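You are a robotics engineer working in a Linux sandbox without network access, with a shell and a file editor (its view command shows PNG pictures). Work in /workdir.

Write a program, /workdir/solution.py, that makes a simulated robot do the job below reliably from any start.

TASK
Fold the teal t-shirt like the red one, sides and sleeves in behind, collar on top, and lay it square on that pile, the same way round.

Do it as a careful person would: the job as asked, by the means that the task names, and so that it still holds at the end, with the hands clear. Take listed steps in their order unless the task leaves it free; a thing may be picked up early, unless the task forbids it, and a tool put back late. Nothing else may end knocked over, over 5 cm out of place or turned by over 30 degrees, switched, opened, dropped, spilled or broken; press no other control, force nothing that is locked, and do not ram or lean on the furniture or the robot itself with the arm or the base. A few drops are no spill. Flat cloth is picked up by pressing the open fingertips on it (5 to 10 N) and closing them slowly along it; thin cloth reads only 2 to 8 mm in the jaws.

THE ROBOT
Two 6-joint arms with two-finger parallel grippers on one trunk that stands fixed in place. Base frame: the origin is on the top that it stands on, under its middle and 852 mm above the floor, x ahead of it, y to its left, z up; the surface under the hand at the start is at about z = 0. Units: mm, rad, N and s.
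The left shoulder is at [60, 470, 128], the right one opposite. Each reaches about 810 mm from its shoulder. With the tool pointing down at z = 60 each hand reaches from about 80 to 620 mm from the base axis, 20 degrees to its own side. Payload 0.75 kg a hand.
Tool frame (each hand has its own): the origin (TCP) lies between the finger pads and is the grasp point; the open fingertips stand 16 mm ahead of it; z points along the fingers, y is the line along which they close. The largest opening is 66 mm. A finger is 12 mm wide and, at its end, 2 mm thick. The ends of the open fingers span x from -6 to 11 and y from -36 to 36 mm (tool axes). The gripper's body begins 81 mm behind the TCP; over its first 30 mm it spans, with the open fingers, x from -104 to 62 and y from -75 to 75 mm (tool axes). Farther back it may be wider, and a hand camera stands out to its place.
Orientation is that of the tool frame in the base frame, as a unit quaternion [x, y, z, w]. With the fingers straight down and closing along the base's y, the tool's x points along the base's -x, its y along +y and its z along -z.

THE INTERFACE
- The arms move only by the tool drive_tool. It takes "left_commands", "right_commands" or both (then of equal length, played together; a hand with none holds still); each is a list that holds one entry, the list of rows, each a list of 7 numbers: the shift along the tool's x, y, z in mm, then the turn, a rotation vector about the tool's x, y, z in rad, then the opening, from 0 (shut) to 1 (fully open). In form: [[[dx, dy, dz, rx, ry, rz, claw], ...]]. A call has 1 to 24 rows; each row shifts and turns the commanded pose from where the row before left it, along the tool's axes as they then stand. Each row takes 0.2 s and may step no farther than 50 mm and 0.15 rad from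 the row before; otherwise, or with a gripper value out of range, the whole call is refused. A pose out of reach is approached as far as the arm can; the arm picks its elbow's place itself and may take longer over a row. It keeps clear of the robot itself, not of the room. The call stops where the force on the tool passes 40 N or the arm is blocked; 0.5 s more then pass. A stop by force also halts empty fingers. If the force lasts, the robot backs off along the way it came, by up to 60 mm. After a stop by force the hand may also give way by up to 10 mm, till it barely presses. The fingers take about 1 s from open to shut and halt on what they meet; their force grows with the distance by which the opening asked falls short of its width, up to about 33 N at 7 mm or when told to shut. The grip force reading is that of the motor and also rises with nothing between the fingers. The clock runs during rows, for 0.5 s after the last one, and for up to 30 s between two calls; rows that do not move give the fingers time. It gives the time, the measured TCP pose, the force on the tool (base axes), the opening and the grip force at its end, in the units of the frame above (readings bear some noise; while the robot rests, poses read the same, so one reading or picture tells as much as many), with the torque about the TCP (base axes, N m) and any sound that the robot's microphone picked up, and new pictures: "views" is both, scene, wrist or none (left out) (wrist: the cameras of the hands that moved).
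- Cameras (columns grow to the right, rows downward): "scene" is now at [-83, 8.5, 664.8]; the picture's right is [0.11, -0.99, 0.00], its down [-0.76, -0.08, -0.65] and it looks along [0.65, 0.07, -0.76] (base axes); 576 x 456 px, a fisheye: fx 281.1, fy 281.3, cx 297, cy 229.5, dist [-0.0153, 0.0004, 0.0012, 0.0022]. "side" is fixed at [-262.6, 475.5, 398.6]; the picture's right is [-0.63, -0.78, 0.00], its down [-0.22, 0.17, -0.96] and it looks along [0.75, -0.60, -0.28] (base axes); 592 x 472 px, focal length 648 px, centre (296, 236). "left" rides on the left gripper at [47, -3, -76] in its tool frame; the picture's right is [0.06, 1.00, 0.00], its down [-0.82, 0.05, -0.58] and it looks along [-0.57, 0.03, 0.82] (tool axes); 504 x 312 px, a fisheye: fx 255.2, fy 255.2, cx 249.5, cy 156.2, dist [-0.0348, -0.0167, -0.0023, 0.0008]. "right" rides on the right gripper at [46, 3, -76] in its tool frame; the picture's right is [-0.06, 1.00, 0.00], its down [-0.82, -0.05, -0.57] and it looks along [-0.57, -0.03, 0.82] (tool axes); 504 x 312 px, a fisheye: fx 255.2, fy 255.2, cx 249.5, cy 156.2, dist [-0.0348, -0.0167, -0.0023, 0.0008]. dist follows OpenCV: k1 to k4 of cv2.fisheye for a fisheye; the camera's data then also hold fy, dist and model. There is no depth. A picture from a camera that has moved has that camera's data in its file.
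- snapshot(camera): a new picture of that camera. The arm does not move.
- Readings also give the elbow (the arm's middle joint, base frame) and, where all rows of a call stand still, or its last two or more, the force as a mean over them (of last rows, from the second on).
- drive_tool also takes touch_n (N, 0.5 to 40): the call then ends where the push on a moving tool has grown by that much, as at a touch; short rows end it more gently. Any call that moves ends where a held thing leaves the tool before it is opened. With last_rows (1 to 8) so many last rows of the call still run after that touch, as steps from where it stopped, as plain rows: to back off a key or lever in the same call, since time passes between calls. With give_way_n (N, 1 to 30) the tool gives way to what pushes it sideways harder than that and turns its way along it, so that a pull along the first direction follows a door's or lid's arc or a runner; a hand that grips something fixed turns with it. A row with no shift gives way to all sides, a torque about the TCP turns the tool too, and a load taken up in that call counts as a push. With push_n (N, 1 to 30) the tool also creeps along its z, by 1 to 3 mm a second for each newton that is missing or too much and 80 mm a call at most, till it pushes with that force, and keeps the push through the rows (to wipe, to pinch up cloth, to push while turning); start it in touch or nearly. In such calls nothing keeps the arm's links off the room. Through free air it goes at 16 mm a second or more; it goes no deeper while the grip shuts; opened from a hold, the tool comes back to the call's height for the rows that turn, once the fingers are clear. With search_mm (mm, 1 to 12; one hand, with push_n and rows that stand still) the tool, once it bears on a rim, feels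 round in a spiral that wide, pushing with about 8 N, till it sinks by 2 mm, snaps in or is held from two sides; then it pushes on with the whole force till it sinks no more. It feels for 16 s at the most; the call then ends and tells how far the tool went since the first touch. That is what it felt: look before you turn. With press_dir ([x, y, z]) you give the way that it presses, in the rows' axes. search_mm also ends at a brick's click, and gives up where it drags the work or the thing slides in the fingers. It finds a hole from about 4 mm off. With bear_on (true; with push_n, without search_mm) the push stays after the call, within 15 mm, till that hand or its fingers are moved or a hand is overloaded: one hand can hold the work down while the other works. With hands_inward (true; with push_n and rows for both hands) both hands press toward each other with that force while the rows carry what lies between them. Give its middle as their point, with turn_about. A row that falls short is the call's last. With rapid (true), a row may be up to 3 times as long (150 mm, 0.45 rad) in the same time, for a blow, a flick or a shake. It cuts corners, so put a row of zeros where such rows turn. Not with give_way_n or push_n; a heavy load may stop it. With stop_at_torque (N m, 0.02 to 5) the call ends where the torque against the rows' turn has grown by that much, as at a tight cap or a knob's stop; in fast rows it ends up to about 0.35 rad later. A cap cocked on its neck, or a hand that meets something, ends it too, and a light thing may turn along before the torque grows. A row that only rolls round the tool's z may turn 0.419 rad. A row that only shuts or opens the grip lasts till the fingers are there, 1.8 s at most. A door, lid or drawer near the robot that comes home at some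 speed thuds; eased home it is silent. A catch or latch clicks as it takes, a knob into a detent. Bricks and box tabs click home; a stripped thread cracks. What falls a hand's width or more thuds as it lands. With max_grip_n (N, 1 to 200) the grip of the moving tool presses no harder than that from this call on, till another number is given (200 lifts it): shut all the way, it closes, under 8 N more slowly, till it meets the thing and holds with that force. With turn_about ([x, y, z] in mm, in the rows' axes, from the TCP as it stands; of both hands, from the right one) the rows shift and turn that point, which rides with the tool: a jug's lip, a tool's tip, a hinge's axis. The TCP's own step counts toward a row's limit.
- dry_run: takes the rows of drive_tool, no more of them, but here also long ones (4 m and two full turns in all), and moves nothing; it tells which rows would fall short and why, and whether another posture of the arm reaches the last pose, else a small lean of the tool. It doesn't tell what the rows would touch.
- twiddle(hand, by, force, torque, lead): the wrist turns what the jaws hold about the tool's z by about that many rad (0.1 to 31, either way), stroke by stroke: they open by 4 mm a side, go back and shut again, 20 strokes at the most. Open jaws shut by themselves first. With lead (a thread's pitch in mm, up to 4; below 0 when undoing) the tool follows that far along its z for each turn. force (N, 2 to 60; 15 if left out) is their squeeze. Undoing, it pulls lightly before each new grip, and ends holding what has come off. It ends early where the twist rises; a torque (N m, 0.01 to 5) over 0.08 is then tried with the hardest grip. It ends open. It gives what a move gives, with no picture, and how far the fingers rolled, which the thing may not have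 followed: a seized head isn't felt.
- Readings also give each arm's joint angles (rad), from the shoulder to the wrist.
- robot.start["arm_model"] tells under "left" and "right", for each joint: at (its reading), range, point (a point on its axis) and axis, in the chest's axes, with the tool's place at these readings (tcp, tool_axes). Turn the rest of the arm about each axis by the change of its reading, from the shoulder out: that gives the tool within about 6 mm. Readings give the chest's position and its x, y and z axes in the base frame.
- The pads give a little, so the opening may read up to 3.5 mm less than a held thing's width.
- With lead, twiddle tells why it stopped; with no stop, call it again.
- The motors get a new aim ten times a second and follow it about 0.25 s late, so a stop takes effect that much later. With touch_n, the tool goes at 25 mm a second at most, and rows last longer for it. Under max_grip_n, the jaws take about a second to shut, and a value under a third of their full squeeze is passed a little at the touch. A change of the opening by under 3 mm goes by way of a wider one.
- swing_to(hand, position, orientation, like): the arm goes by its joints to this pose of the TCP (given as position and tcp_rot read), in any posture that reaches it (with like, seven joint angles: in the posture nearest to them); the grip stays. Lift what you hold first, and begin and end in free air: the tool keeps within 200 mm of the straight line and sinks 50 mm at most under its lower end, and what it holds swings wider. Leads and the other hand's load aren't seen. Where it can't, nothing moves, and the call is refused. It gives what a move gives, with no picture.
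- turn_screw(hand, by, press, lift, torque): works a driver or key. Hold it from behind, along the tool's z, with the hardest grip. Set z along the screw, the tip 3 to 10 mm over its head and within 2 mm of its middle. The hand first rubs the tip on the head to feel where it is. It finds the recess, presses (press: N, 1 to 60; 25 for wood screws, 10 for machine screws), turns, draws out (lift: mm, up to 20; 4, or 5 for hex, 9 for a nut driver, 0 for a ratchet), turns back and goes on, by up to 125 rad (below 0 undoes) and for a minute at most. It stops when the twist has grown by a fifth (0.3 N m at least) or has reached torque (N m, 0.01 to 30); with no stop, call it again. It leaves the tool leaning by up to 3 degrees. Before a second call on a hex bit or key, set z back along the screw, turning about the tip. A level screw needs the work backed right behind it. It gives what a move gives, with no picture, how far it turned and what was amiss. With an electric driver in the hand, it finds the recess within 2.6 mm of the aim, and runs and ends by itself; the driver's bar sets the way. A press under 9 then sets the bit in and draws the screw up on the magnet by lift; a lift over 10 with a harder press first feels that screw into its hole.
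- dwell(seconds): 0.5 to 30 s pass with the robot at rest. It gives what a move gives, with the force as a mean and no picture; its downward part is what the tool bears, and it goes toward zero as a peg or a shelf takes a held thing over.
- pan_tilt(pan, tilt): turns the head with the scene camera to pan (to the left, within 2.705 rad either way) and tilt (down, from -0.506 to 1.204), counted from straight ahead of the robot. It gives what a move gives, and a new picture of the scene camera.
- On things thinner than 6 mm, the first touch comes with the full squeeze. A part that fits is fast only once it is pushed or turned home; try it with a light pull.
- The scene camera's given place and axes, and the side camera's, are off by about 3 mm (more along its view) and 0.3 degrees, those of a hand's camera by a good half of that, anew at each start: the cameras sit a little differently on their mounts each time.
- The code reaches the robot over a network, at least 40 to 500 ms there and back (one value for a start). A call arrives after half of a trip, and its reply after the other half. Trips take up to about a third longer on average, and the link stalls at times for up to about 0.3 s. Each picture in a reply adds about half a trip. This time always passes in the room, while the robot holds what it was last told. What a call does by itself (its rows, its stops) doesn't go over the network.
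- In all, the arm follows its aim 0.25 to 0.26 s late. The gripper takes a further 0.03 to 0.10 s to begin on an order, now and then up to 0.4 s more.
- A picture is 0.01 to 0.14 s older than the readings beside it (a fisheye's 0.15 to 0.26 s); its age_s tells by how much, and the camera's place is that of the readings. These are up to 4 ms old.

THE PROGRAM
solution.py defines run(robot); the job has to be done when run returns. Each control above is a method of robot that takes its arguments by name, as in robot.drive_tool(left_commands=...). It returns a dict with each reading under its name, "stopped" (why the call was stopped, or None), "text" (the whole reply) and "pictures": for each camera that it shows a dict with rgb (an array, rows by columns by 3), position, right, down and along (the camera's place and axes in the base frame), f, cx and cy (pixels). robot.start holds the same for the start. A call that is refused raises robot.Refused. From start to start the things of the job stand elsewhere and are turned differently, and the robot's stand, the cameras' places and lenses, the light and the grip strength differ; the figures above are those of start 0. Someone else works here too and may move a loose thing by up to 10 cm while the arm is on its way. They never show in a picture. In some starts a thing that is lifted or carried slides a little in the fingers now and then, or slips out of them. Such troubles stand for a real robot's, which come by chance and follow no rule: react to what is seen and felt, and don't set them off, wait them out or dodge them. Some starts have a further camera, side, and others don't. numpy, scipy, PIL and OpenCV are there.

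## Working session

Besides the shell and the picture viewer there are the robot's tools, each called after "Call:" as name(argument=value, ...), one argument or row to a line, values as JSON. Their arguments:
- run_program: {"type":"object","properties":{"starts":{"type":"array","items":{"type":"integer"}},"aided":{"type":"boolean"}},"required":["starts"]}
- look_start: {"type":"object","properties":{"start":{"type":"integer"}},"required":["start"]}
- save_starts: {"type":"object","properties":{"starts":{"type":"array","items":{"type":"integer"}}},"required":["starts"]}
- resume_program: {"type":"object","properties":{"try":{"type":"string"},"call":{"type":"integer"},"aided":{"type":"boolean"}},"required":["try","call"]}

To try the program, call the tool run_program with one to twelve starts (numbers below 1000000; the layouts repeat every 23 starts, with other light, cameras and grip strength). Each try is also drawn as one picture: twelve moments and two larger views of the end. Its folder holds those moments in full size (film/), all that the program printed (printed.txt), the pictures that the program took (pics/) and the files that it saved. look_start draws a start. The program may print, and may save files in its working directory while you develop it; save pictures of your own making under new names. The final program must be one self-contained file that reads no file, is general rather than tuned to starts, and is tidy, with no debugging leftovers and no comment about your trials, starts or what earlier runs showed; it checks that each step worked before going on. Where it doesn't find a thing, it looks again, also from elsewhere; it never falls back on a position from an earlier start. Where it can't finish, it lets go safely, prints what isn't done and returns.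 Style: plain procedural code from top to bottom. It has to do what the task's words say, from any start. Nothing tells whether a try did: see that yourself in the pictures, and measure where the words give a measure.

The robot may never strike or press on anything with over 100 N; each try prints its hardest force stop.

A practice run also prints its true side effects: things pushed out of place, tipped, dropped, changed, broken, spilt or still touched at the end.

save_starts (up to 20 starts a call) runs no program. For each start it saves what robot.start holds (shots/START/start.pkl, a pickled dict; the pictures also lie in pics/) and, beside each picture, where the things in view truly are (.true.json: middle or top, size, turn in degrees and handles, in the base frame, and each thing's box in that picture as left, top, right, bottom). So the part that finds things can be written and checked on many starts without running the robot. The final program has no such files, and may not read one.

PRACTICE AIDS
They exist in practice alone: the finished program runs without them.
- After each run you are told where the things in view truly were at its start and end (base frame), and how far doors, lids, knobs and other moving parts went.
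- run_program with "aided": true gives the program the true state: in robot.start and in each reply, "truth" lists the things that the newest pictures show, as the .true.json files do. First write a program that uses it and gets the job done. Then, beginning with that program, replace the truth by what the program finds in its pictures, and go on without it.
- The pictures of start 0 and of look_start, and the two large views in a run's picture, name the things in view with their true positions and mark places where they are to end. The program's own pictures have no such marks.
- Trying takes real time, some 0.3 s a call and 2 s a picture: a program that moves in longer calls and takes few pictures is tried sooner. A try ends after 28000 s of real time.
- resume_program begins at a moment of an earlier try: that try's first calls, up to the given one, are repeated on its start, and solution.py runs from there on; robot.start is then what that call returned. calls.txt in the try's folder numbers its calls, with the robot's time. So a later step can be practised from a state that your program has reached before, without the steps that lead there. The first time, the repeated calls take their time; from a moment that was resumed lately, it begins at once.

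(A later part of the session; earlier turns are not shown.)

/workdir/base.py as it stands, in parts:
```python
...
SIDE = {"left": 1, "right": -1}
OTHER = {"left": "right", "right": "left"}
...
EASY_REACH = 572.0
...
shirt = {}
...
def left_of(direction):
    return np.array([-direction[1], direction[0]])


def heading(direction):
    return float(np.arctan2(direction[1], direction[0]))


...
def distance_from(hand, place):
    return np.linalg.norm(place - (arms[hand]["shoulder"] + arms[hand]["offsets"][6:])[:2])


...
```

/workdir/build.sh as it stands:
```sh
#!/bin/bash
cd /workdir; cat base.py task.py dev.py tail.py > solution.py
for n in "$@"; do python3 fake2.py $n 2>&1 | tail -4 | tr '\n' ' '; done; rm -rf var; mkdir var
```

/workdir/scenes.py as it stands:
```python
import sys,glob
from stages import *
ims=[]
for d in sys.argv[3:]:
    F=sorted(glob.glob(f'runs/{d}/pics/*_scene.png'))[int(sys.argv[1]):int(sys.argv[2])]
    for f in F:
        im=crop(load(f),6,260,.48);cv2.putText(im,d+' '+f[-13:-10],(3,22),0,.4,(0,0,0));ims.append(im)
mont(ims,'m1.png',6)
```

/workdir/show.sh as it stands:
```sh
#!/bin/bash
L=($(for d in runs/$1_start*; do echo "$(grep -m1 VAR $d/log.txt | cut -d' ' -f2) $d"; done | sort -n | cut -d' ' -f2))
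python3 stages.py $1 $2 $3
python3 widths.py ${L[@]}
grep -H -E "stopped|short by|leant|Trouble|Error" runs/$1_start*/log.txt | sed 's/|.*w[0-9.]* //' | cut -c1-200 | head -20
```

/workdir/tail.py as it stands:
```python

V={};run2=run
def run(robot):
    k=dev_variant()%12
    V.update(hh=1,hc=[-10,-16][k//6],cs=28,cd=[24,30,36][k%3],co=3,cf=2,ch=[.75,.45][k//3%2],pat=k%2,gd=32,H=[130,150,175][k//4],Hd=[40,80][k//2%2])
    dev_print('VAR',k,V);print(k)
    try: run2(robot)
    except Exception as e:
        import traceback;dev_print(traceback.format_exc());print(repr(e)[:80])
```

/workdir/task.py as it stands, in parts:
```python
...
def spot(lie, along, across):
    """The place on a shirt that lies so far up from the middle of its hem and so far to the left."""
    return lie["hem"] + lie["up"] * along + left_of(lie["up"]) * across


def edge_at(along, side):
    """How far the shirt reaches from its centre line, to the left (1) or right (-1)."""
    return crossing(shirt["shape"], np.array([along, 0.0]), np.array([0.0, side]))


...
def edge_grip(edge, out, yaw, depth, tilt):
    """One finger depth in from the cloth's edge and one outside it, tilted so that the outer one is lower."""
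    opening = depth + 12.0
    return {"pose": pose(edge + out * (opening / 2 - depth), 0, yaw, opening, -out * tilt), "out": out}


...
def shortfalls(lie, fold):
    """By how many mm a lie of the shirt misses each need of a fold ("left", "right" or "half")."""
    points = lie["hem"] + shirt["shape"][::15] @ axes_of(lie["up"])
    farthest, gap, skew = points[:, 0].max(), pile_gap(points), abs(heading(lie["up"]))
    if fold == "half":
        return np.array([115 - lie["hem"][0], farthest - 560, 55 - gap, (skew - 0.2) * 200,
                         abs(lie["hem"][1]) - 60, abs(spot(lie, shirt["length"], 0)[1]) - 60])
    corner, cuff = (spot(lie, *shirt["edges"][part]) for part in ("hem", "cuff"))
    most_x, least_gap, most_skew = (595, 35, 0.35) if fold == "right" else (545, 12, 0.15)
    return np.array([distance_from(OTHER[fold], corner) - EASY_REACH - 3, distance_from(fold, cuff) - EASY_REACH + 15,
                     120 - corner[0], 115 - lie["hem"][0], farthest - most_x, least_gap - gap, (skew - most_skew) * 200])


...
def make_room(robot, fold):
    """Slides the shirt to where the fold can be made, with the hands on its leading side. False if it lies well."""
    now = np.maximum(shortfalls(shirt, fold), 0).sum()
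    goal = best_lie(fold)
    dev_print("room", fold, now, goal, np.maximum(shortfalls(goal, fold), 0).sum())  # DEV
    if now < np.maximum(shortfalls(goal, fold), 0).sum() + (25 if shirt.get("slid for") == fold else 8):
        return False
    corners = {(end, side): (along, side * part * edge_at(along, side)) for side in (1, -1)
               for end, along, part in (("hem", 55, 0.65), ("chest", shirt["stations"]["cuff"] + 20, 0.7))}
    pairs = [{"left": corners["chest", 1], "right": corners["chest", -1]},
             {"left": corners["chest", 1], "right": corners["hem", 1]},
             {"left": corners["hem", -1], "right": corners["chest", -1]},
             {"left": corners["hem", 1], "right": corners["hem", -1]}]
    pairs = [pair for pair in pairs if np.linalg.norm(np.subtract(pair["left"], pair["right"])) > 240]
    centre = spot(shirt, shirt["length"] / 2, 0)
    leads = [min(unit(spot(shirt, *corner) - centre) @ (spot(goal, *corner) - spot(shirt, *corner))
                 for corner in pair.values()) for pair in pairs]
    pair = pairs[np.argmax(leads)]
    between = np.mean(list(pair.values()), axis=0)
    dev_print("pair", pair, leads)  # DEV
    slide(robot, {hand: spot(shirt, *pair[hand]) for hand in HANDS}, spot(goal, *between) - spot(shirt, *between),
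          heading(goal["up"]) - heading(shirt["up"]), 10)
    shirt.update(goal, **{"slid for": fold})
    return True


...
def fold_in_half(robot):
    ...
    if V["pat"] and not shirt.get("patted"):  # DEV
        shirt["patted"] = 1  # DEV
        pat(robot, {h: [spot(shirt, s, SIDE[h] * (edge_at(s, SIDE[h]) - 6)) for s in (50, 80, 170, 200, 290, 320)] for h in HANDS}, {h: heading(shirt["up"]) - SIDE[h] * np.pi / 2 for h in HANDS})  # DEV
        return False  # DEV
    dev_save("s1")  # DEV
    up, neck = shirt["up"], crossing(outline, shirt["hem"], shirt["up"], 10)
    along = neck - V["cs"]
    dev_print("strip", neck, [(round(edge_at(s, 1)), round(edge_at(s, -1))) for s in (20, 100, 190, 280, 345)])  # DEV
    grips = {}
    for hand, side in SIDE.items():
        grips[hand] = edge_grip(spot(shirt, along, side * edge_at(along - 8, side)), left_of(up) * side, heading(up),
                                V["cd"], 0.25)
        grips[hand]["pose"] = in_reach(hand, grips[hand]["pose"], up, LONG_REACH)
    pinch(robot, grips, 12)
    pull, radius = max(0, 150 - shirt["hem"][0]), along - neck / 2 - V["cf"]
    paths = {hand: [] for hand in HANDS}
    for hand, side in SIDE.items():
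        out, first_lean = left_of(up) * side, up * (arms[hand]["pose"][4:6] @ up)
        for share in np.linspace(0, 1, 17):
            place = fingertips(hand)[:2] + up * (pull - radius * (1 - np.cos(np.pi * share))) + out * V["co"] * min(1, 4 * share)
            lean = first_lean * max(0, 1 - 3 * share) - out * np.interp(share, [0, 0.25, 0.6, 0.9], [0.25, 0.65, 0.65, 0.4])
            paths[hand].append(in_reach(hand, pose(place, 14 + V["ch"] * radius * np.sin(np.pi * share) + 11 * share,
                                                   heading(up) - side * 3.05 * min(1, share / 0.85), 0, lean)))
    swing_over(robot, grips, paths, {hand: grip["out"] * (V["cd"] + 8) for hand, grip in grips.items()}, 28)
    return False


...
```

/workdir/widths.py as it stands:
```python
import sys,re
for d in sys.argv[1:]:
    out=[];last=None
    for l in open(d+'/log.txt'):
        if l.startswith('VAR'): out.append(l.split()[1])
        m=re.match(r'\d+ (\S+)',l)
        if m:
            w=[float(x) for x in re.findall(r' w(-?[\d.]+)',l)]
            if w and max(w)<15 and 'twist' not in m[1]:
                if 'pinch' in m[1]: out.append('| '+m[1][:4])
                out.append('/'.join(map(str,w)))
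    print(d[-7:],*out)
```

Call:
run_program(
  starts=[0,1,2,3,4,8,10,16,17,13,20,21],
  aided=true,
)

```text
start 0: the program ran to its end; ended at 220 s after 71 calls; force stops 0; side effects: none; picture: runs/012_start0/film.png
truly, at the start (base frame, mm): teal t-shirt middle [343.0, 68.0, 2.0], its own corners (two of the hem, then the upper outer ends) [[157.0, -106.0, 2.0], [122.0, 193.0, 3.0], [416.0, 308.0, 3.0], [470.0, -149.0, 3.0]], the middle of its top edge [522.0, 89.0, 2.0], 100% lying open; folded red t-shirt middle [209.0, -267.0, 30.0], turned -91.0 degrees; folded blue t-shirt middle [215.0, -274.0, 10.0], turned -93.0 degrees
truly, at the end (base frame, mm): teal t-shirt middle [194.0, -274.0, 55.0], its own corners (two of the hem, then the upper outer ends) [[295.0, -254.0, 52.0], [283.0, -285.0, 51.0], [152.0, -242.0, 50.0], [204.0, -309.0, 54.0]], the middle of its top edge [287.0, -270.0, 51.0], 23% lying open; folded red t-shirt middle [209.0, -267.0, 30.0], turned -91.0 degrees; folded blue t-shirt middle [215.0, -274.0, 10.0], turned -93.0 degrees
9

start 1: the program ran to its end; ended at 82 s after 28 calls; force stops 0; side effects: none; picture: runs/012_start1/film.png
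truly, at the start (base frame, mm): teal t-shirt middle [338.0, 113.0, 2.0], its own corners (two of the hem, then the upper outer ends) [[99.0, 26.0, 2.0], [185.0, 315.0, 3.0], [501.0, 305.0, 3.0], [370.0, -137.0, 3.0]], the middle of its top edge [511.0, 62.0, 2.0], 100% lying open; folded red t-shirt middle [156.0, -251.0, 30.0], turned -86.0 degrees; folded blue t-shirt middle [163.0, -256.0, 10.0], turned -88.0 degrees
truly, at the end (base frame, mm): teal t-shirt middle [321.0, 54.0, 7.0], its own corners (two of the hem, then the upper outer ends) [[134.0, -23.0, 15.0], [106.0, 90.0, 2.0], [400.0, 221.0, 2.0], [396.0, 122.0, 28.0]], the middle of its top edge [501.0, 69.0, 2.0], 60% lying open; folded red t-shirt middle [156.0, -251.0, 30.0], turned -86.0 degrees; folded blue t-shirt middle [163.0, -256.0, 10.0], turned -88.0 degrees
11
the shirt is crumpled
the shirt is crumpled
the shirt is crumpled
the shirt is crumpled
the shirt is crumpled
the shirt is crumpled
the shirt is crumpled
Trouble('it has not come right after several goes')

start 2: the program ran to its end; ended at 63 s after 23 calls; force stops 0; side effects: child tee is still touched; picture: runs/012_start2/film.png
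truly, at the start (base frame, mm): teal t-shirt middle [367.0, 126.0, 2.0], its own corners (two of the hem, then the upper outer ends) [[187.0, -54.0, 2.0], [141.0, 244.0, 3.0], [432.0, 369.0, 3.0], [502.0, -87.0, 3.0]], the middle of its top edge [545.0, 153.0, 2.0], 100% lying open; folded red t-shirt middle [270.0, -354.0, 30.0], turned -82.0 degrees; folded blue t-shirt middle [277.0, -356.0, 10.0], turned -85.0 degrees
truly, at the end (base frame, mm): teal t-shirt middle [357.0, 146.0, 4.0], its own corners (two of the hem, then the upper outer ends) [[165.0, 69.0, 17.0], [145.0, 237.0, 2.0], [443.0, 344.0, 2.0], [438.0, 210.0, 18.0]], the middle of its top edge [540.0, 124.0, 2.0], 73% lying open; folded red t-shirt middle [270.0, -354.0, 30.0], turned -82.0 degrees
2
Trouble('an arm is held up (None)')

start 3: the program ran to its end; ended at 201 s after 70 calls; force stops 0; side effects: none; picture: runs/012_start3/film.png
truly, at the start (base frame, mm): teal t-shirt middle [319.0, 105.0, 2.0], its own corners (two of the hem, then the upper outer ends) [[100.0, -25.0, 2.0], [130.0, 275.0, 3.0], [442.0, 324.0, 3.0], [397.0, -135.0, 3.0]], the middle of its top edge [498.0, 87.0, 2.0], 100% lying open; folded red t-shirt middle [286.0, -288.0, 30.0], turned -113.0 degrees; folded blue t-shirt middle [285.0, -297.0, 10.0], turned -116.0 degrees
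truly, at the end (base frame, mm): teal t-shirt middle [290.0, -291.0, 54.0], its own corners (two of the hem, then the upper outer ends) [[404.0, -294.0, 52.0], [389.0, -327.0, 46.0], [245.0, -314.0, 50.0], [268.0, -353.0, 57.0]], the middle of its top edge [359.0, -340.0, 52.0], 28% lying open; folded red t-shirt middle [286.0, -288.0, 30.0], turned -113.0 degrees; folded blue t-shirt middle [285.0, -297.0, 10.0], turned -116.0 degrees
1

start 4: the program ran to its end; ended at 247 s after 86 calls; force stops 0; side effects: none; picture: runs/012_start4/film.png
truly, at the start (base frame, mm): teal t-shirt middle [270.0, 17.0, 2.0], its own corners (two of the hem, then the upper outer ends) [[61.0, -128.0, 2.0], [69.0, 173.0, 3.0], [377.0, 244.0, 3.0], [365.0, -216.0, 3.0]], the middle of its top edge [450.0, 12.0, 2.0], 100% lying open; folded red t-shirt middle [352.0, -395.0, 30.0], turned -54.0 degrees; folded blue t-shirt middle [359.0, -402.0, 10.0], turned -56.0 degrees
truly, at the end (base frame, mm): teal t-shirt middle [350.0, -403.0, 54.0], its own corners (two of the hem, then the upper outer ends) [[403.0, -318.0, 50.0], [439.0, -364.0, 52.0], [317.0, -422.0, 45.0], [398.0, -438.0, 63.0]], the middle of its top edge [430.0, -350.0, 49.0], 26% lying open; folded red t-shirt middle [352.0, -395.0, 30.0], turned -54.0 degrees; folded blue t-shirt middle [359.0, -402.0, 10.0], turned -56.0 degrees
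6

start 8: the program ran to its end; ended at 55 s after 18 calls; force stops 0; side effects: child tee is still touched; picture: runs/012_start8/film.png
truly, at the start (base frame, mm): teal t-shirt middle [398.0, 98.0, 2.0], its own corners (two of the hem, then the upper outer ends) [[197.0, -58.0, 2.0], [189.0, 243.0, 3.0], [493.0, 331.0, 3.0], [505.0, -129.0, 3.0]], the middle of its top edge [578.0, 103.0, 2.0], 100% lying open; folded red t-shirt middle [158.0, -220.0, 30.0], turned -83.0 degrees; folded blue t-shirt middle [165.0, -222.0, 10.0], turned -85.0 degrees
truly, at the end (base frame, mm): teal t-shirt middle [393.0, 132.0, 4.0], its own corners (two of the hem, then the upper outer ends) [[193.0, 73.0, 25.0], [188.0, 236.0, 2.0], [492.0, 322.0, 2.0], [483.0, 188.0, 15.0]], the middle of its top edge [573.0, 94.0, 2.0], 74% lying open; folded red t-shirt middle [158.0, -220.0, 30.0], turned -83.0 degrees; folded blue t-shirt middle [165.0, -222.0, 10.0], turned -85.0 degrees
0
Trouble('an arm is held up (None)')

start 10: the program ran to its end; ended at 108 s after 32 calls; force stops 0; side effects: none; picture: runs/012_start10/film.png
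truly, at the start (base frame, mm): teal t-shirt middle [316.0, 115.0, 2.0], its own corners (two of the hem, then the upper outer ends) [[75.0, 36.0, 2.0], [169.0, 322.0, 3.0], [485.0, 301.0, 3.0], [340.0, -136.0, 3.0]], the middle of its top edge [487.0, 58.0, 2.0], 100% lying open; folded red t-shirt middle [151.0, -238.0, 30.0], turned -111.0 degrees; folded blue t-shirt middle [150.0, -247.0, 10.0], turned -114.0 degrees
truly, at the end (base frame, mm): teal t-shirt middle [314.0, 64.0, 10.0], its own corners (two of the hem, then the upper outer ends) [[119.0, -6.0, 24.0], [113.0, 94.0, 3.0], [412.0, 214.0, 2.0], [391.0, 107.0, 29.0]], the middle of its top edge [492.0, 77.0, 2.0], 50% lying open; folded red t-shirt middle [151.0, -238.0, 30.0], turned -111.0 degrees; folded blue t-shirt middle [150.0, -247.0, 10.0], turned -114.0 degrees
4
the shirt is crumpled
the shirt is crumpled
the shirt is crumpled
the shirt is crumpled
the shirt is crumpled
the shirt is crumpled
Trouble('it has not come right after several goes')

start 16: the program ran to its end; ended at 220 s after 75 calls; force stops 0; side effects: none; picture: runs/012_start16/film.png
truly, at the start (base frame, mm): teal t-shirt middle [405.0, -3.0, 2.0], its own corners (two of the hem, then the upper outer ends) [[199.0, -152.0, 2.0], [201.0, 149.0, 3.0], [508.0, 227.0, 3.0], [504.0, -234.0, 3.0]], the middle of its top edge [585.0, -4.0, 2.0], 100% lying open; folded red t-shirt middle [372.0, -355.0, 30.0], turned -54.0 degrees; folded blue t-shirt middle [378.0, -361.0, 10.0], turned -57.0 degrees
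truly, at the end (base frame, mm): teal t-shirt middle [369.0, -359.0, 54.0], its own corners (two of the hem, then the upper outer ends) [[428.0, -274.0, 55.0], [465.0, -328.0, 55.0], [333.0, -375.0, 47.0], [421.0, -400.0, 58.0]], the middle of its top edge [445.0, -298.0, 52.0], 27% lying open; folded red t-shirt middle [372.0, -355.0, 30.0], turned -54.0 degrees; folded blue t-shirt middle [378.0, -361.0, 10.0], turned -57.0 degrees
7

start 17: the program ran to its end; ended at 120 s after 37 calls; force stops 3, the hardest at 40 N; side effects: child tee is still touched; picture: runs/012_start17/film.png
truly, at the start (base frame, mm): teal t-shirt middle [321.0, 111.0, 2.0], its own corners (two of the hem, then the upper outer ends) [[91.0, 2.0, 2.0], [148.0, 298.0, 3.0], [464.0, 318.0, 3.0], [376.0, -134.0, 3.0]], the middle of its top edge [498.0, 77.0, 2.0], 100% lying open; folded red t-shirt middle [359.0, -322.0, 30.0], turned -71.0 degrees; folded blue t-shirt middle [367.0, -322.0, 10.0], turned -73.0 degrees
truly, at the end (base frame, mm): teal t-shirt middle [336.0, -18.0, 8.0], its own corners (two of the hem, then the upper outer ends) [[137.0, -54.0, 15.0], [136.0, -15.0, 12.0], [443.0, -94.0, 13.0], [411.0, 15.0, 19.0]], the middle of its top edge [507.0, 5.0, 2.0], 44% lying open; folded blue t-shirt middle [367.0, -322.0, 10.0], turned -73.0 degrees; folded red t-shirt middle [359.0, -322.0, 30.0], turned -71.0 degrees
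10
Trouble('an arm is held up (stopped in row 9 (right hand): the force on the tool

start 13: the program ran to its end; ended at 138 s after 42 calls; force stops 3, the hardest at 40 N; side effects: child tee is still touched; picture: runs/012_start13/film.png
truly, at the start (base frame, mm): teal t-shirt middle [414.0, 93.0, 2.0], its own corners (two of the hem, then the upper outer ends) [[195.0, -37.0, 2.0], [225.0, 263.0, 3.0], [537.0, 312.0, 3.0], [492.0, -147.0, 3.0]], the middle of its top edge [593.0, 75.0, 2.0], 100% lying open; folded red t-shirt middle [169.0, -253.0, 30.0], turned -86.0 degrees; folded blue t-shirt middle [176.0, -259.0, 10.0], turned -89.0 degrees
truly, at the end (base frame, mm): teal t-shirt middle [335.0, -19.0, 8.0], its own corners (two of the hem, then the upper outer ends) [[135.0, -51.0, 17.0], [134.0, -24.0, 14.0], [442.0, -91.0, 12.0], [420.0, 23.0, 13.0]], the middle of its top edge [509.0, -7.0, 3.0], 44% lying open; folded blue t-shirt middle [176.0, -259.0, 10.0], turned -89.0 degrees; folded red t-shirt middle [169.0, -253.0, 30.0], turned -86.0 degrees
8
Trouble('an arm is held up (stopped in row 7 (right hand): the force on the tool

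start 20: the program ran to its end; ended at 241 s after 76 calls; force stops 1, the hardest at 40 N; side effects: none; picture: runs/012_start20/film.png
truly, at the start (base frame, mm): teal t-shirt middle [282.0, 57.0, 2.0], its own corners (two of the hem, then the upper outer ends) [[95.0, -117.0, 2.0], [61.0, 183.0, 3.0], [356.0, 297.0, 3.0], [409.0, -161.0, 3.0]], the middle of its top edge [461.0, 77.0, 2.0], 100% lying open; folded red t-shirt middle [272.0, -400.0, 30.0], turned -101.0 degrees; folded blue t-shirt middle [275.0, -408.0, 10.0], turned -103.0 degrees
truly, at the end (base frame, mm): teal t-shirt middle [277.0, -409.0, 54.0], its own corners (two of the hem, then the upper outer ends) [[382.0, -406.0, 52.0], [369.0, -448.0, 52.0], [262.0, -391.0, 57.0], [286.0, -457.0, 56.0]], the middle of its top edge [362.0, -432.0, 55.0], 26% lying open; folded red t-shirt middle [272.0, -400.0, 30.0], turned -101.0 degrees; folded blue t-shirt middle [275.0, -408.0, 10.0], turned -103.0 degrees
5

start 21: the program ran to its end; ended at 251 s after 81 calls; force stops 0; side effects: none; picture: runs/012_start21/film.png
truly, at the start (base frame, mm): teal t-shirt middle [281.0, 56.0, 2.0], its own corners (two of the hem, then the upper outer ends) [[76.0, -94.0, 2.0], [76.0, 207.0, 3.0], [382.0, 286.0, 3.0], [382.0, -174.0, 3.0]], the middle of its top edge [461.0, 56.0, 2.0], 100% lying open; folded red t-shirt middle [118.0, -238.0, 30.0], turned -99.0 degrees; folded blue t-shirt middle [122.0, -245.0, 10.0], turned -102.0 degrees
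truly, at the end (base frame, mm): teal t-shirt middle [113.0, -244.0, 54.0], its own corners (two of the hem, then the upper outer ends) [[215.0, -234.0, 51.0], [206.0, -269.0, 52.0], [85.0, -213.0, 49.0], [114.0, -290.0, 55.0]], the middle of its top edge [204.0, -261.0, 54.0], 25% lying open; folded red t-shirt middle [118.0, -238.0, 30.0], turned -99.0 degrees; folded blue t-shirt middle [122.0, -245.0, 10.0], turned -102.0 degrees
3
```

```bash
cd /workdir && ./show.sh 012 s1,s4 | cut -c1-170; for s in 8 1 17; do echo; grep -vE "TRUTH|calib|^ |^\{" runs/012_start$s/log.txt | tail -n +3 | tail -$([ $s = 1 ] && echo 34 || echo 12) | head -22| cut -c1-190; done
```

```text
_start8 0 | fold 3.8/2.5 | fold 2.4/2.5 2.4/2.5
_start3 1 | fold 2.2/3.5 | fold 2.2/2.2 2.2/2.2 | fold 3.4/3.2 | fold 2.2/2.2 2.2/2.2 | fold 3.4/3.6 | fold 3.2/3.5 2.9/3.2 2.9/3.1 | draw 3.6 | draw 3.5 3.4 3.4
_start2 2 | fold 2.2/2.2 | fold 2.2/2.2 2.2/2.2
start21 3 | fold 2.3/3.9 | fold 2.3/2.3 2.3/2.3 | fold 2.3/2.3 | fold 2.3/2.3 2.1/2.3 | fold 4.7/5.5 | fold 3.9/4.4 3.6/4.2 3.6/4.2 | draw 4.7 | draw 4.4 4.4 4.4
start10 4 | fold 2.5/4.7 | fold 2.2/2.5 2.5/2.5
start20 5 | fold 3.0/4.1 | fold 2.7/3.0 2.7/3.0 | fold 3.5/3.0 | fold 3.0/3.0 3.2/3.0 | pinc 3.5/3.8 | fold 3.5/3.5 3.5/3.5 3.5/3.5 | draw 5.9 | draw 4.6 4.3 4.3
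_start4 6 | fold 2.3/3.0 | fold 2.3/2.9 2.2/2.8 | fold 3.2/2.8 | fold 2.9/2.8 2.9/2.8 | fold 3.9/6.3 | fold 3.7/5.0 3.3/3.1 3.2/3.0 | draw 5.8 | draw 5.5 5.0 5.0
start16 7 | fold 2.4/4.2 | fold 2.2/2.2 2.2/2.2 | fold 2.2/2.1 | fold 2.2/2.1 2.2/2.1 | fold 5.5/4.8 | fold 2.9/4.1 2.9/4.1 2.8/4.1 | draw 5.3 | draw 4.8 4.8 4.8
start13 8 | fold 4.0/4.3 | fold 2.5/2.5 2.5/2.5 | fold 4.3/2.2 | fold 2.5/2.2 2.5/2.2 12.1/9.3
_start0 9 | fold 2.2/2.6 | fold 2.2/2.5 2.2/2.5 | fold 2.2/2.3 | fold 2.2/2.2 2.2/2.2 | fold 4.4/5.0 | fold 2.5/3.0 2.1/2.9 2.1/2.9 | draw 7.4 | draw 7.2 6.4 6.4
start17 10 | fold 2.3/3.0 | fold 2.3/3.0 2.3/3.0 | fold 2.7/2.7 | fold 2.7/2.7 2.7/2.7 | fold 9.5/12.2 | pinc 3.4/5.3 5.3/4.9
_start1 11 | fold 2.9/3.5 | fold 2.9/3.5 2.9/3.5
runs/012_start1/log.txt:Trouble the shirt is crumpled
runs/012_start1/log.txt:Trouble the shirt is crumpled
runs/012_start1/log.txt:Trouble the shirt is crumpled
runs/012_start1/log.txt:Trouble the shirt is crumpled
runs/012_start1/log.txt:Trouble the shirt is crumpled
runs/012_start1/log.txt:Trouble the shirt is crumpled
runs/012_start1/log.txt:Trouble the shirt is crumpled
runs/012_start1/log.txt:    raise Trouble("it has not come right after several goes")
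runs/012_start1/log.txt:<run_path>.Trouble: it has not come right after several goes
runs/012_start10/log.txt:Trouble the shirt is crumpled
runs/012_start10/log.txt:Trouble the shirt is crumpled
runs/012_start10/log.txt:Trouble the shirt is crumpled
runs/012_start10/log.txt:Trouble the shirt is crumpled
runs/012_start10/log.txt:Trouble the shirt is crumpled
runs/012_start10/log.txt:Trouble the shirt is crumpled
runs/012_start10/log.txt:    raise Trouble("it has not come right after several goes")
runs/012_start10/log.txt:<run_path>.Trouble: it has not come right after several goes
runs/012_start13/log.txt:133 fold_in_half/pinch the measured one
runs/012_start13/log.txt:136 pinch/move the measured one
runs/012_start13/log.txt:138 move/move the measured one

unmoved 0.7071067811865532 [-0.02  0.15]
40 fold_side/pinch | r [ 478 -124   23] e[ 3  0 11] F[5 3 5] w34.0 | l [217 -52  23] e[3 1 3] F[-3  8  3] w34.4 
42 fold_side/pinch | r [ 478 -124   -2] e[ 0 -1  5] F[ 3  1 10] w34.0 | l [217 -52  -2] e[3 0 4] F[  4 -14  17] w33.1 
44 fold_side/pinch | r [ 477 -109   -3] e[ 1 -4  6] F[-16 -15   9] w3.8 | l [216 -37  -4] e[ 3 -4  5] F[  5 -21  16] w2.5 
46 fold_side/pinch | r [ 477 -109   14] e[-2 -1 -4] F[-5 -4 -6] w2.4 | l [216 -37  14] e[  1   3 -10] F[ 0  2 -6] w2.5 
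50 fold_side/swing_over | r [471 149  15] e[ 0 -2  4] F[-10 -16   4] w2.4 | l [214  42  11] e[ 1  0 -4] F[  4 -13  -1] w2.5 
53 swing_over/release | r [470 189  75] e[  4  -7 -42] F[-1 -8  8] w23.8 | l [213  82  71] e[  2  -4 -57] F[  5 -16  -4] w23.8 right hand out of reach, approached as far as the arm can: row 
54 release/move | r [470 189  75] e[  4  -6 -41] F[  0 -16  12] w23.8 | l [213  82  71] e[  1  -5 -52] F[  3 -10  -6] w23.8 right hand out of reach, approached as far as the arm can: row 1 (
55 move/move | r [470 189  75] e[  4  -5 -40] F[ -1 -11  12] w23.8 | l [213  82  71] e[ -1  -3 -51] F[  5 -15  -3] w23.8 right hand out of reach, approached as far as the arm can: row 1 (row
Traceback (most recent call last):
<run_path>.Trouble: an arm is held up (None)


52 swing_over/release | r [439 189  75] e[ 2 -2  4] F[ 4  6 -7] w23.7 | l [166 159  71] e[-1  2 -4] F[-2  1 -9] w23.7 
57 look/park | l [320 410 230] e[-2  1  1] F[-8  1 -9] w39.7 | r [ 320 -410  230] e[-2 -1 -3] F[ 6  2 -2] w40.5 
follow [141.31 164.65  -0.29] 1.0251537568353863
room left 230.0512355984131 {'hem': array([130., -50.]), 'up': array([1. , 0.1])} 0.0
pair {'left': (294.8436668333204, 162.86132935680476), 'right': (55, 96.02802329865852)} [-116.79252199822098]
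62 make_room/slide | l [470 237  80] e[0 2 2] F[-14   8  -3] w41.6 | r [221 241  80] e[ 2 -3  2] F[ -5 -23   1] w41.3 
unmoved 0.0 [0. 0.]
64 make_room/slide | l [470 237  28] e[2 1 7] F[ 4 -1  5] w41.6 | r [221 241  28] e[ 2 -1  3] F[ -6 -29   0] w41.3 
66 make_room/slide | l [470 237   2] e[1 0 4] F[ 4 -2  6] w41.6 | r [221 241   2] e[ 1  2 12] F[ 0  4 10] w41.3 
70 make_room/slide | l [409 142  60] e[ 1  3 -7] F[ 0  2 -8] w41.6 | r [173  50  60] e[  2  -3 -11] F[ 1  2 -7] w41.3 
74 look/park | l [320 410 230] e[3 0 0] F[ 9 -3  4] w40.3 | r [ 320 -410  230] e[-2  0 -5] F[ 0  0 -7] w40.2 
follow [138.13 -30.72   0.23] 12.967407881984567
Trouble the shirt is crumpled
75 look/park | l [320 410 230] e[3 1 0] F[10 -3  3] w40.3 | r [ 320 -410  230] e[-2 -1 -3] F[-1  1 -7] w40.2 
follow [138.16 -30.78   0.24] 12.994507709774687
Trouble the shirt is crumpled
77 look/park | l [320 410 230] e[2 1 0] F[10 -4  3] w40.3 | r [ 320 -410  230] e[-2 -1 -3] F[-1  1 -6] w40.2 
follow [138.26 -30.99   0.24] 13.031351761298229
Trouble the shirt is crumpled
78 look/park | l [320 410 230] e[2 1 0] F[ 9 -4  2] w40.3 | r [ 320 -410  230] e[-2 -1 -3] F[ 0  1 -6] w40.2 
follow [138.48 -31.71   0.24] 12.718556324206876
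Trouble the shirt is crumpled

SAVED s1 at 105.4
strip 376.06630729254533 [(71, 73), (69, 67), (64, 63), (57, 93), (56, 53)]
109 fold_in_half/pinch | l [464  48  90] e[0 5 0] F[-17  16  -4] w41.4 | r [474 -42  90] e[ 2 -5  3] F[-17 -16  -4] w41.4 
unmoved 1.0 [0. 0.]
111 fold_in_half/pinch | l [464  48  30] e[4 4 6] F[3 0 5] w41.4 | r [474 -42  30] e[ 1 -4  4] F[-22 -22  -2] w41.4 
113 fold_in_half/pinch | l [464  48  -2] e[3 5 7] F[ 7 -2 19] w42.6 | r [474 -42  -2] e[ 0 -5  7] F[-2 -5 16] w42.2 
115 fold_in_half/pinch | l [466  29  -1] e[ 5 26  2] F[ 13 -12   3] w9.5 | r [472 -23  -1] e[  7 -25   2] F[ 0  1 -2] w12.2 stopped in row 5 (left hand): the force on the tool passed its lim
117 pinch/move | l [466  29  -1] e[11 23  2] F[ 16 -14   4] w3.4 | r [472 -23  -1] e[ 16 -26   3] F[5 3 2] w5.3 stopped in row 8 (right hand): the force on the tool passed its limit at 40 N 
120 move/move | l [466  29  -1] e[11 23  3] F[ 12 -10   3] w5.3 | r [472 -23  -1] e[ 16 -27   2] F[6 4 2] w4.9 stopped in row 9 (right hand): the force on the tool passed its limit at 40 N (
Traceback (most recent call last):
<run_path>.Trouble: an arm is held up (stopped in row 9 (right hand): the force on the tool passed its limit at 40 N (the readings are from after the stop) (hand on the other arm); the comma
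```

View /workdir/m1.png

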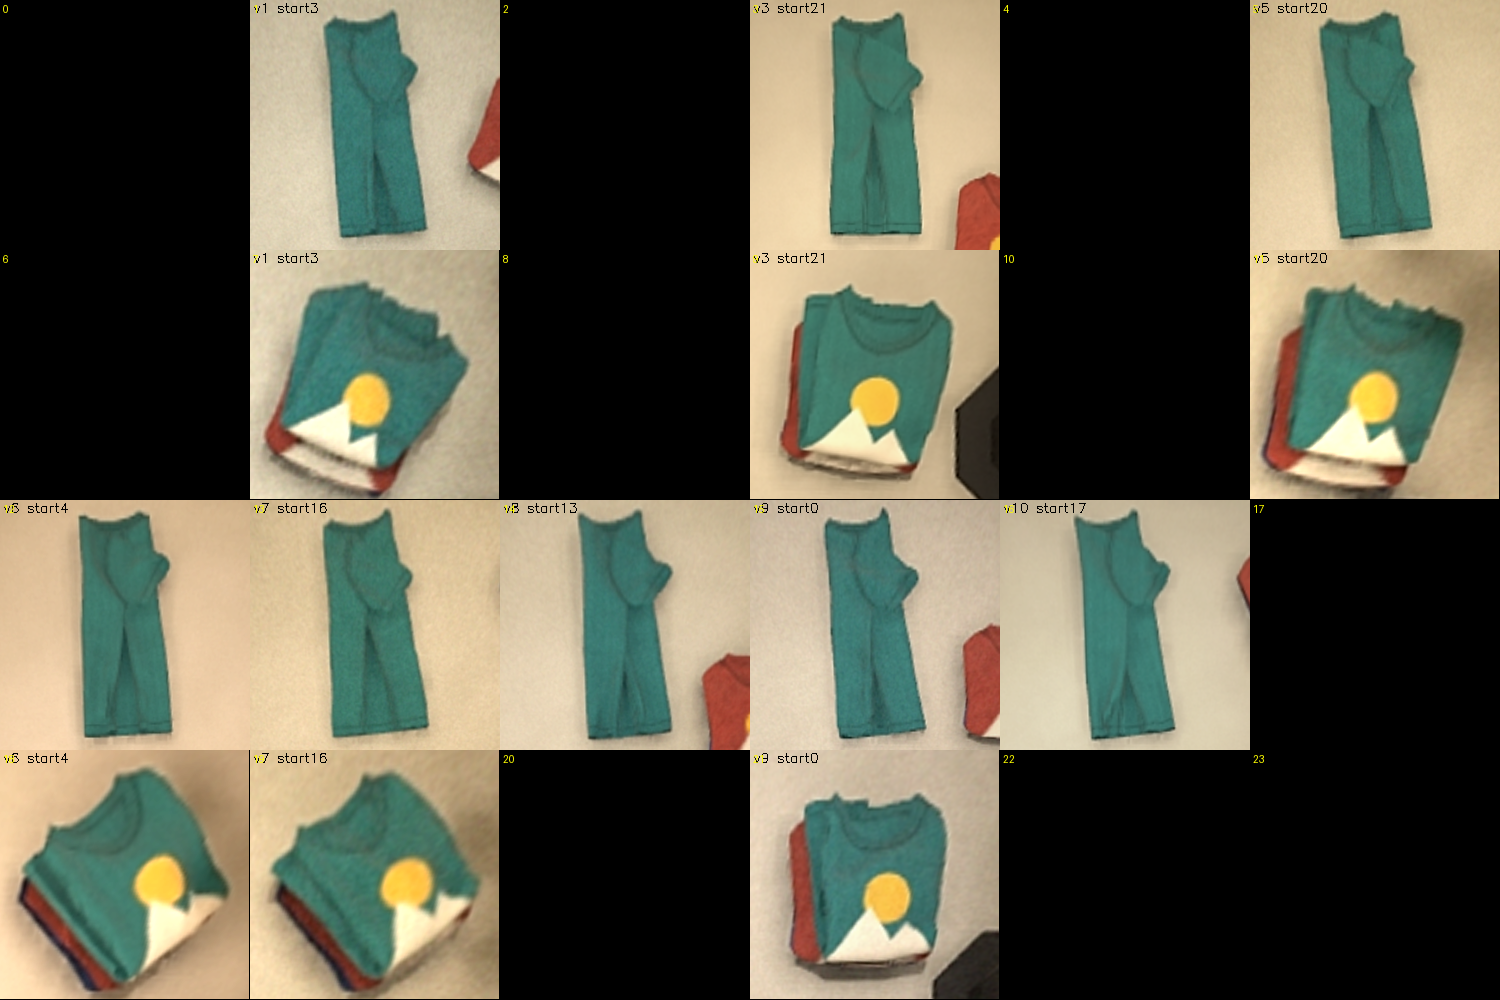

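```bash
cd /workdir && grep -m1 "out of reach" runs/012_start8/log.txt | cut -c130-400; for d in runs/012_start*; do echo $d $(grep -o "'pat': ." $d/log.txt) $(grep -o "'top_z': [0-9]*" $d/log.txt | cut -d' ' -f2) $(grep unmoved $d/log.txt | awk '{if($2>m)m=$2}END{print "mv",m}') $(grep follow $d/log.txt | awk '{printf "%.1f ",$NF}'); done
python3 - <<'E'
s=open('task.py').read()
s=s.replace('pair["right"])) > 240]','pair["right"])) > 190]')
s=s.replace('''    return np.array([distance_from(OTHER[fold], corner) - EASY_REACH - 3, distance_from(fold, cuff) - EASY_REACH + 15,
''','''    landing = spot(lie, shirt["stations"]["cuff"], -SIDE[fold] * 50)
    return np.array([distance_from(OTHER[fold], corner) - 575, distance_from(fold, cuff) - 565,
                     distance_from(fold, landing) - 740,
''')
s=s.replace('''    grips = {}
    for hand, side in SIDE.items():
        grips[hand] = edge_grip(spot(shirt, along, side * edge_at(along - 8, side)), left_of(up) * side, heading(up),
                                V["cd"], 0.25)''','''    apart = edge_at(along - 8, 1) + edge_at(along - 8, -1) - 2 * V["cd"]
    tilt = max(0.25, (175 - apart) / 210)  # keeps the grippers' bodies clear of each other
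    grips = {}
    for hand, side in SIDE.items():
        grips[hand] = edge_grip(spot(shirt, along, side * edge_at(along - 8, side)), left_of(up) * side, heading(up),
                                V["cd"], tilt)''')
s=s.replace('[0.25, 0.65, 0.65, 0.4])','[tilt, 0.65, 0.65, max(tilt, 0.4)])')
open('task.py','w').write(s)
s=open('tail.py').read()
s=s.replace('hh=1,hc=[-10,-16][k//6],cs=28,cd=[24,30,36][k%3]','hh=7,hc=[11,6][k//6],cs=28,cd=[20,26,32][k%3]')
open('tail.py','w').write(s)
E
./build.sh 1 8 2
```

```text
ght hand out of reach, approached as far as the arm can: row 6 (row 6: the arm can't take that pose from this posture; short by 3.0 mm and 0.035 rad)
runs/012_start0 'pat': 1 8 8 22 22 31 31 27 48 48 40 40 40 79 mv 3.0 1.0 1.0 1.2 1.7 0.8 2.8
runs/012_start1 'pat': 1 8 8 21 37 37 37 37 37 37 37 mv 0.9 1.0 13.0 13.0 13.0 12.7 12.6 13.0 13.0
runs/012_start10 'pat': 0 8 8 8 22 37 37 37 37 37 37 mv 2.0 1.0 0.9 0.8 26.1 26.0 27.2 25.8 25.9 26.3
runs/012_start13 'pat': 0 8 8 8 20 20 30 30 mv 1.4142135623730852 1.0 1.1 1.1 1.9 1.3 0.8
runs/012_start16 'pat': 1 8 8 8 21 21 28 28 23 41 41 37 35 35 75 mv 3.0 1.0 1.1 1.3 1.5 1.3 0.8 4.9
runs/012_start17 'pat': 0 8 8 22 21 29 29 mv 1.4142135623732202 1.0 0.7 1.8 1.4 0.8
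runs/012_start2 'pat': 0 8 8 8 mv 2.0 1.0 0.9
runs/012_start20 'pat': 1 8 8 7 21 20 23 23 23 37 37 35 34 34 77 mv 2.1213203435596455 0.9 0.8 0.8 1.9 1.1 0.8 3.5
runs/012_start21 'pat': 1 8 8 7 21 21 28 28 26 25 40 40 35 34 34 75 mv 0.9999999999999858 0.9 0.8 1.0 1.3 1.2 0.8 1.2 3.4
runs/012_start3 'pat': 1 8 8 21 22 29 29 24 42 42 35 36 36 79 mv 2.1213203435596597 1.0 0.9 1.6 1.1 0.8 2.9
runs/012_start4 'pat': 0 8 8 14 15 15 15 20 19 27 27 43 43 35 36 36 76 mv 4.0 0.8 1.2 0.8 0.7 1.2 0.8 1.4 1.6 1.0
runs/012_start8 'pat': 0 8 8 mv 0.7071067811865532 1.0
0 time 185 1 time 204 2 time 185 
```

```bash
cd /workdir && grep -E "^(room|pair|follow)" runs/012_start4/log.txt | sed 's/\(\.[0-9][0-9]\)[0-9]*/\1/g; s/array//g' | head -16; python3 scenes.py 3 15 012_start4
```

```text
follow [65.61 27.37 -0.04] 0.76
room right 107.28 {'hem': ([130.,  70.]), 'up': ([ 1. , -0.1])} 0.0
pair {'left': (300.80, 160.94), 'right': (300.80, -160.85)} [6.55, -33.86, -70.01]
follow [90.05  5.65  0.08] 1.19
room right 68.32 {'hem': ([130.,  70.]), 'up': ([ 1. , -0.1])} 0.0
pair {'left': (300.80, 159.13), 'right': (300.80, -154.08)} [-1.51, -22.38, -52.06]
follow [93.89  2.68  0.09] 0.83
room right 68.25 {'hem': ([130.,  70.]), 'up': ([ 1. , -0.1])} 0.0
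pair {'left': (300.80, 158.39), 'right': (300.80, -152.16)} [-2.75, -20.98, -49.52]
follow [95.17  1.94  0.1 ] 0.74
room right 67.38 {'hem': ([130.,  70.]), 'up': ([ 1. , -0.1])} 0.0
pair {'left': (300.80, 159.57), 'right': (300.80, -149.35)} [-2.96, -20.22, -48.68]
follow [123.74  59.49  -0.07] 1.16
room right 0.0 {'hem': ([130.,  70.]), 'up': ([ 1. , -0.1])} 0.0
follow [119.66  44.17  -0.04] 0.75
room left 80.68 {'hem': ([130., -50.]), 'up': ([1. , 0.1])} 0.0
```

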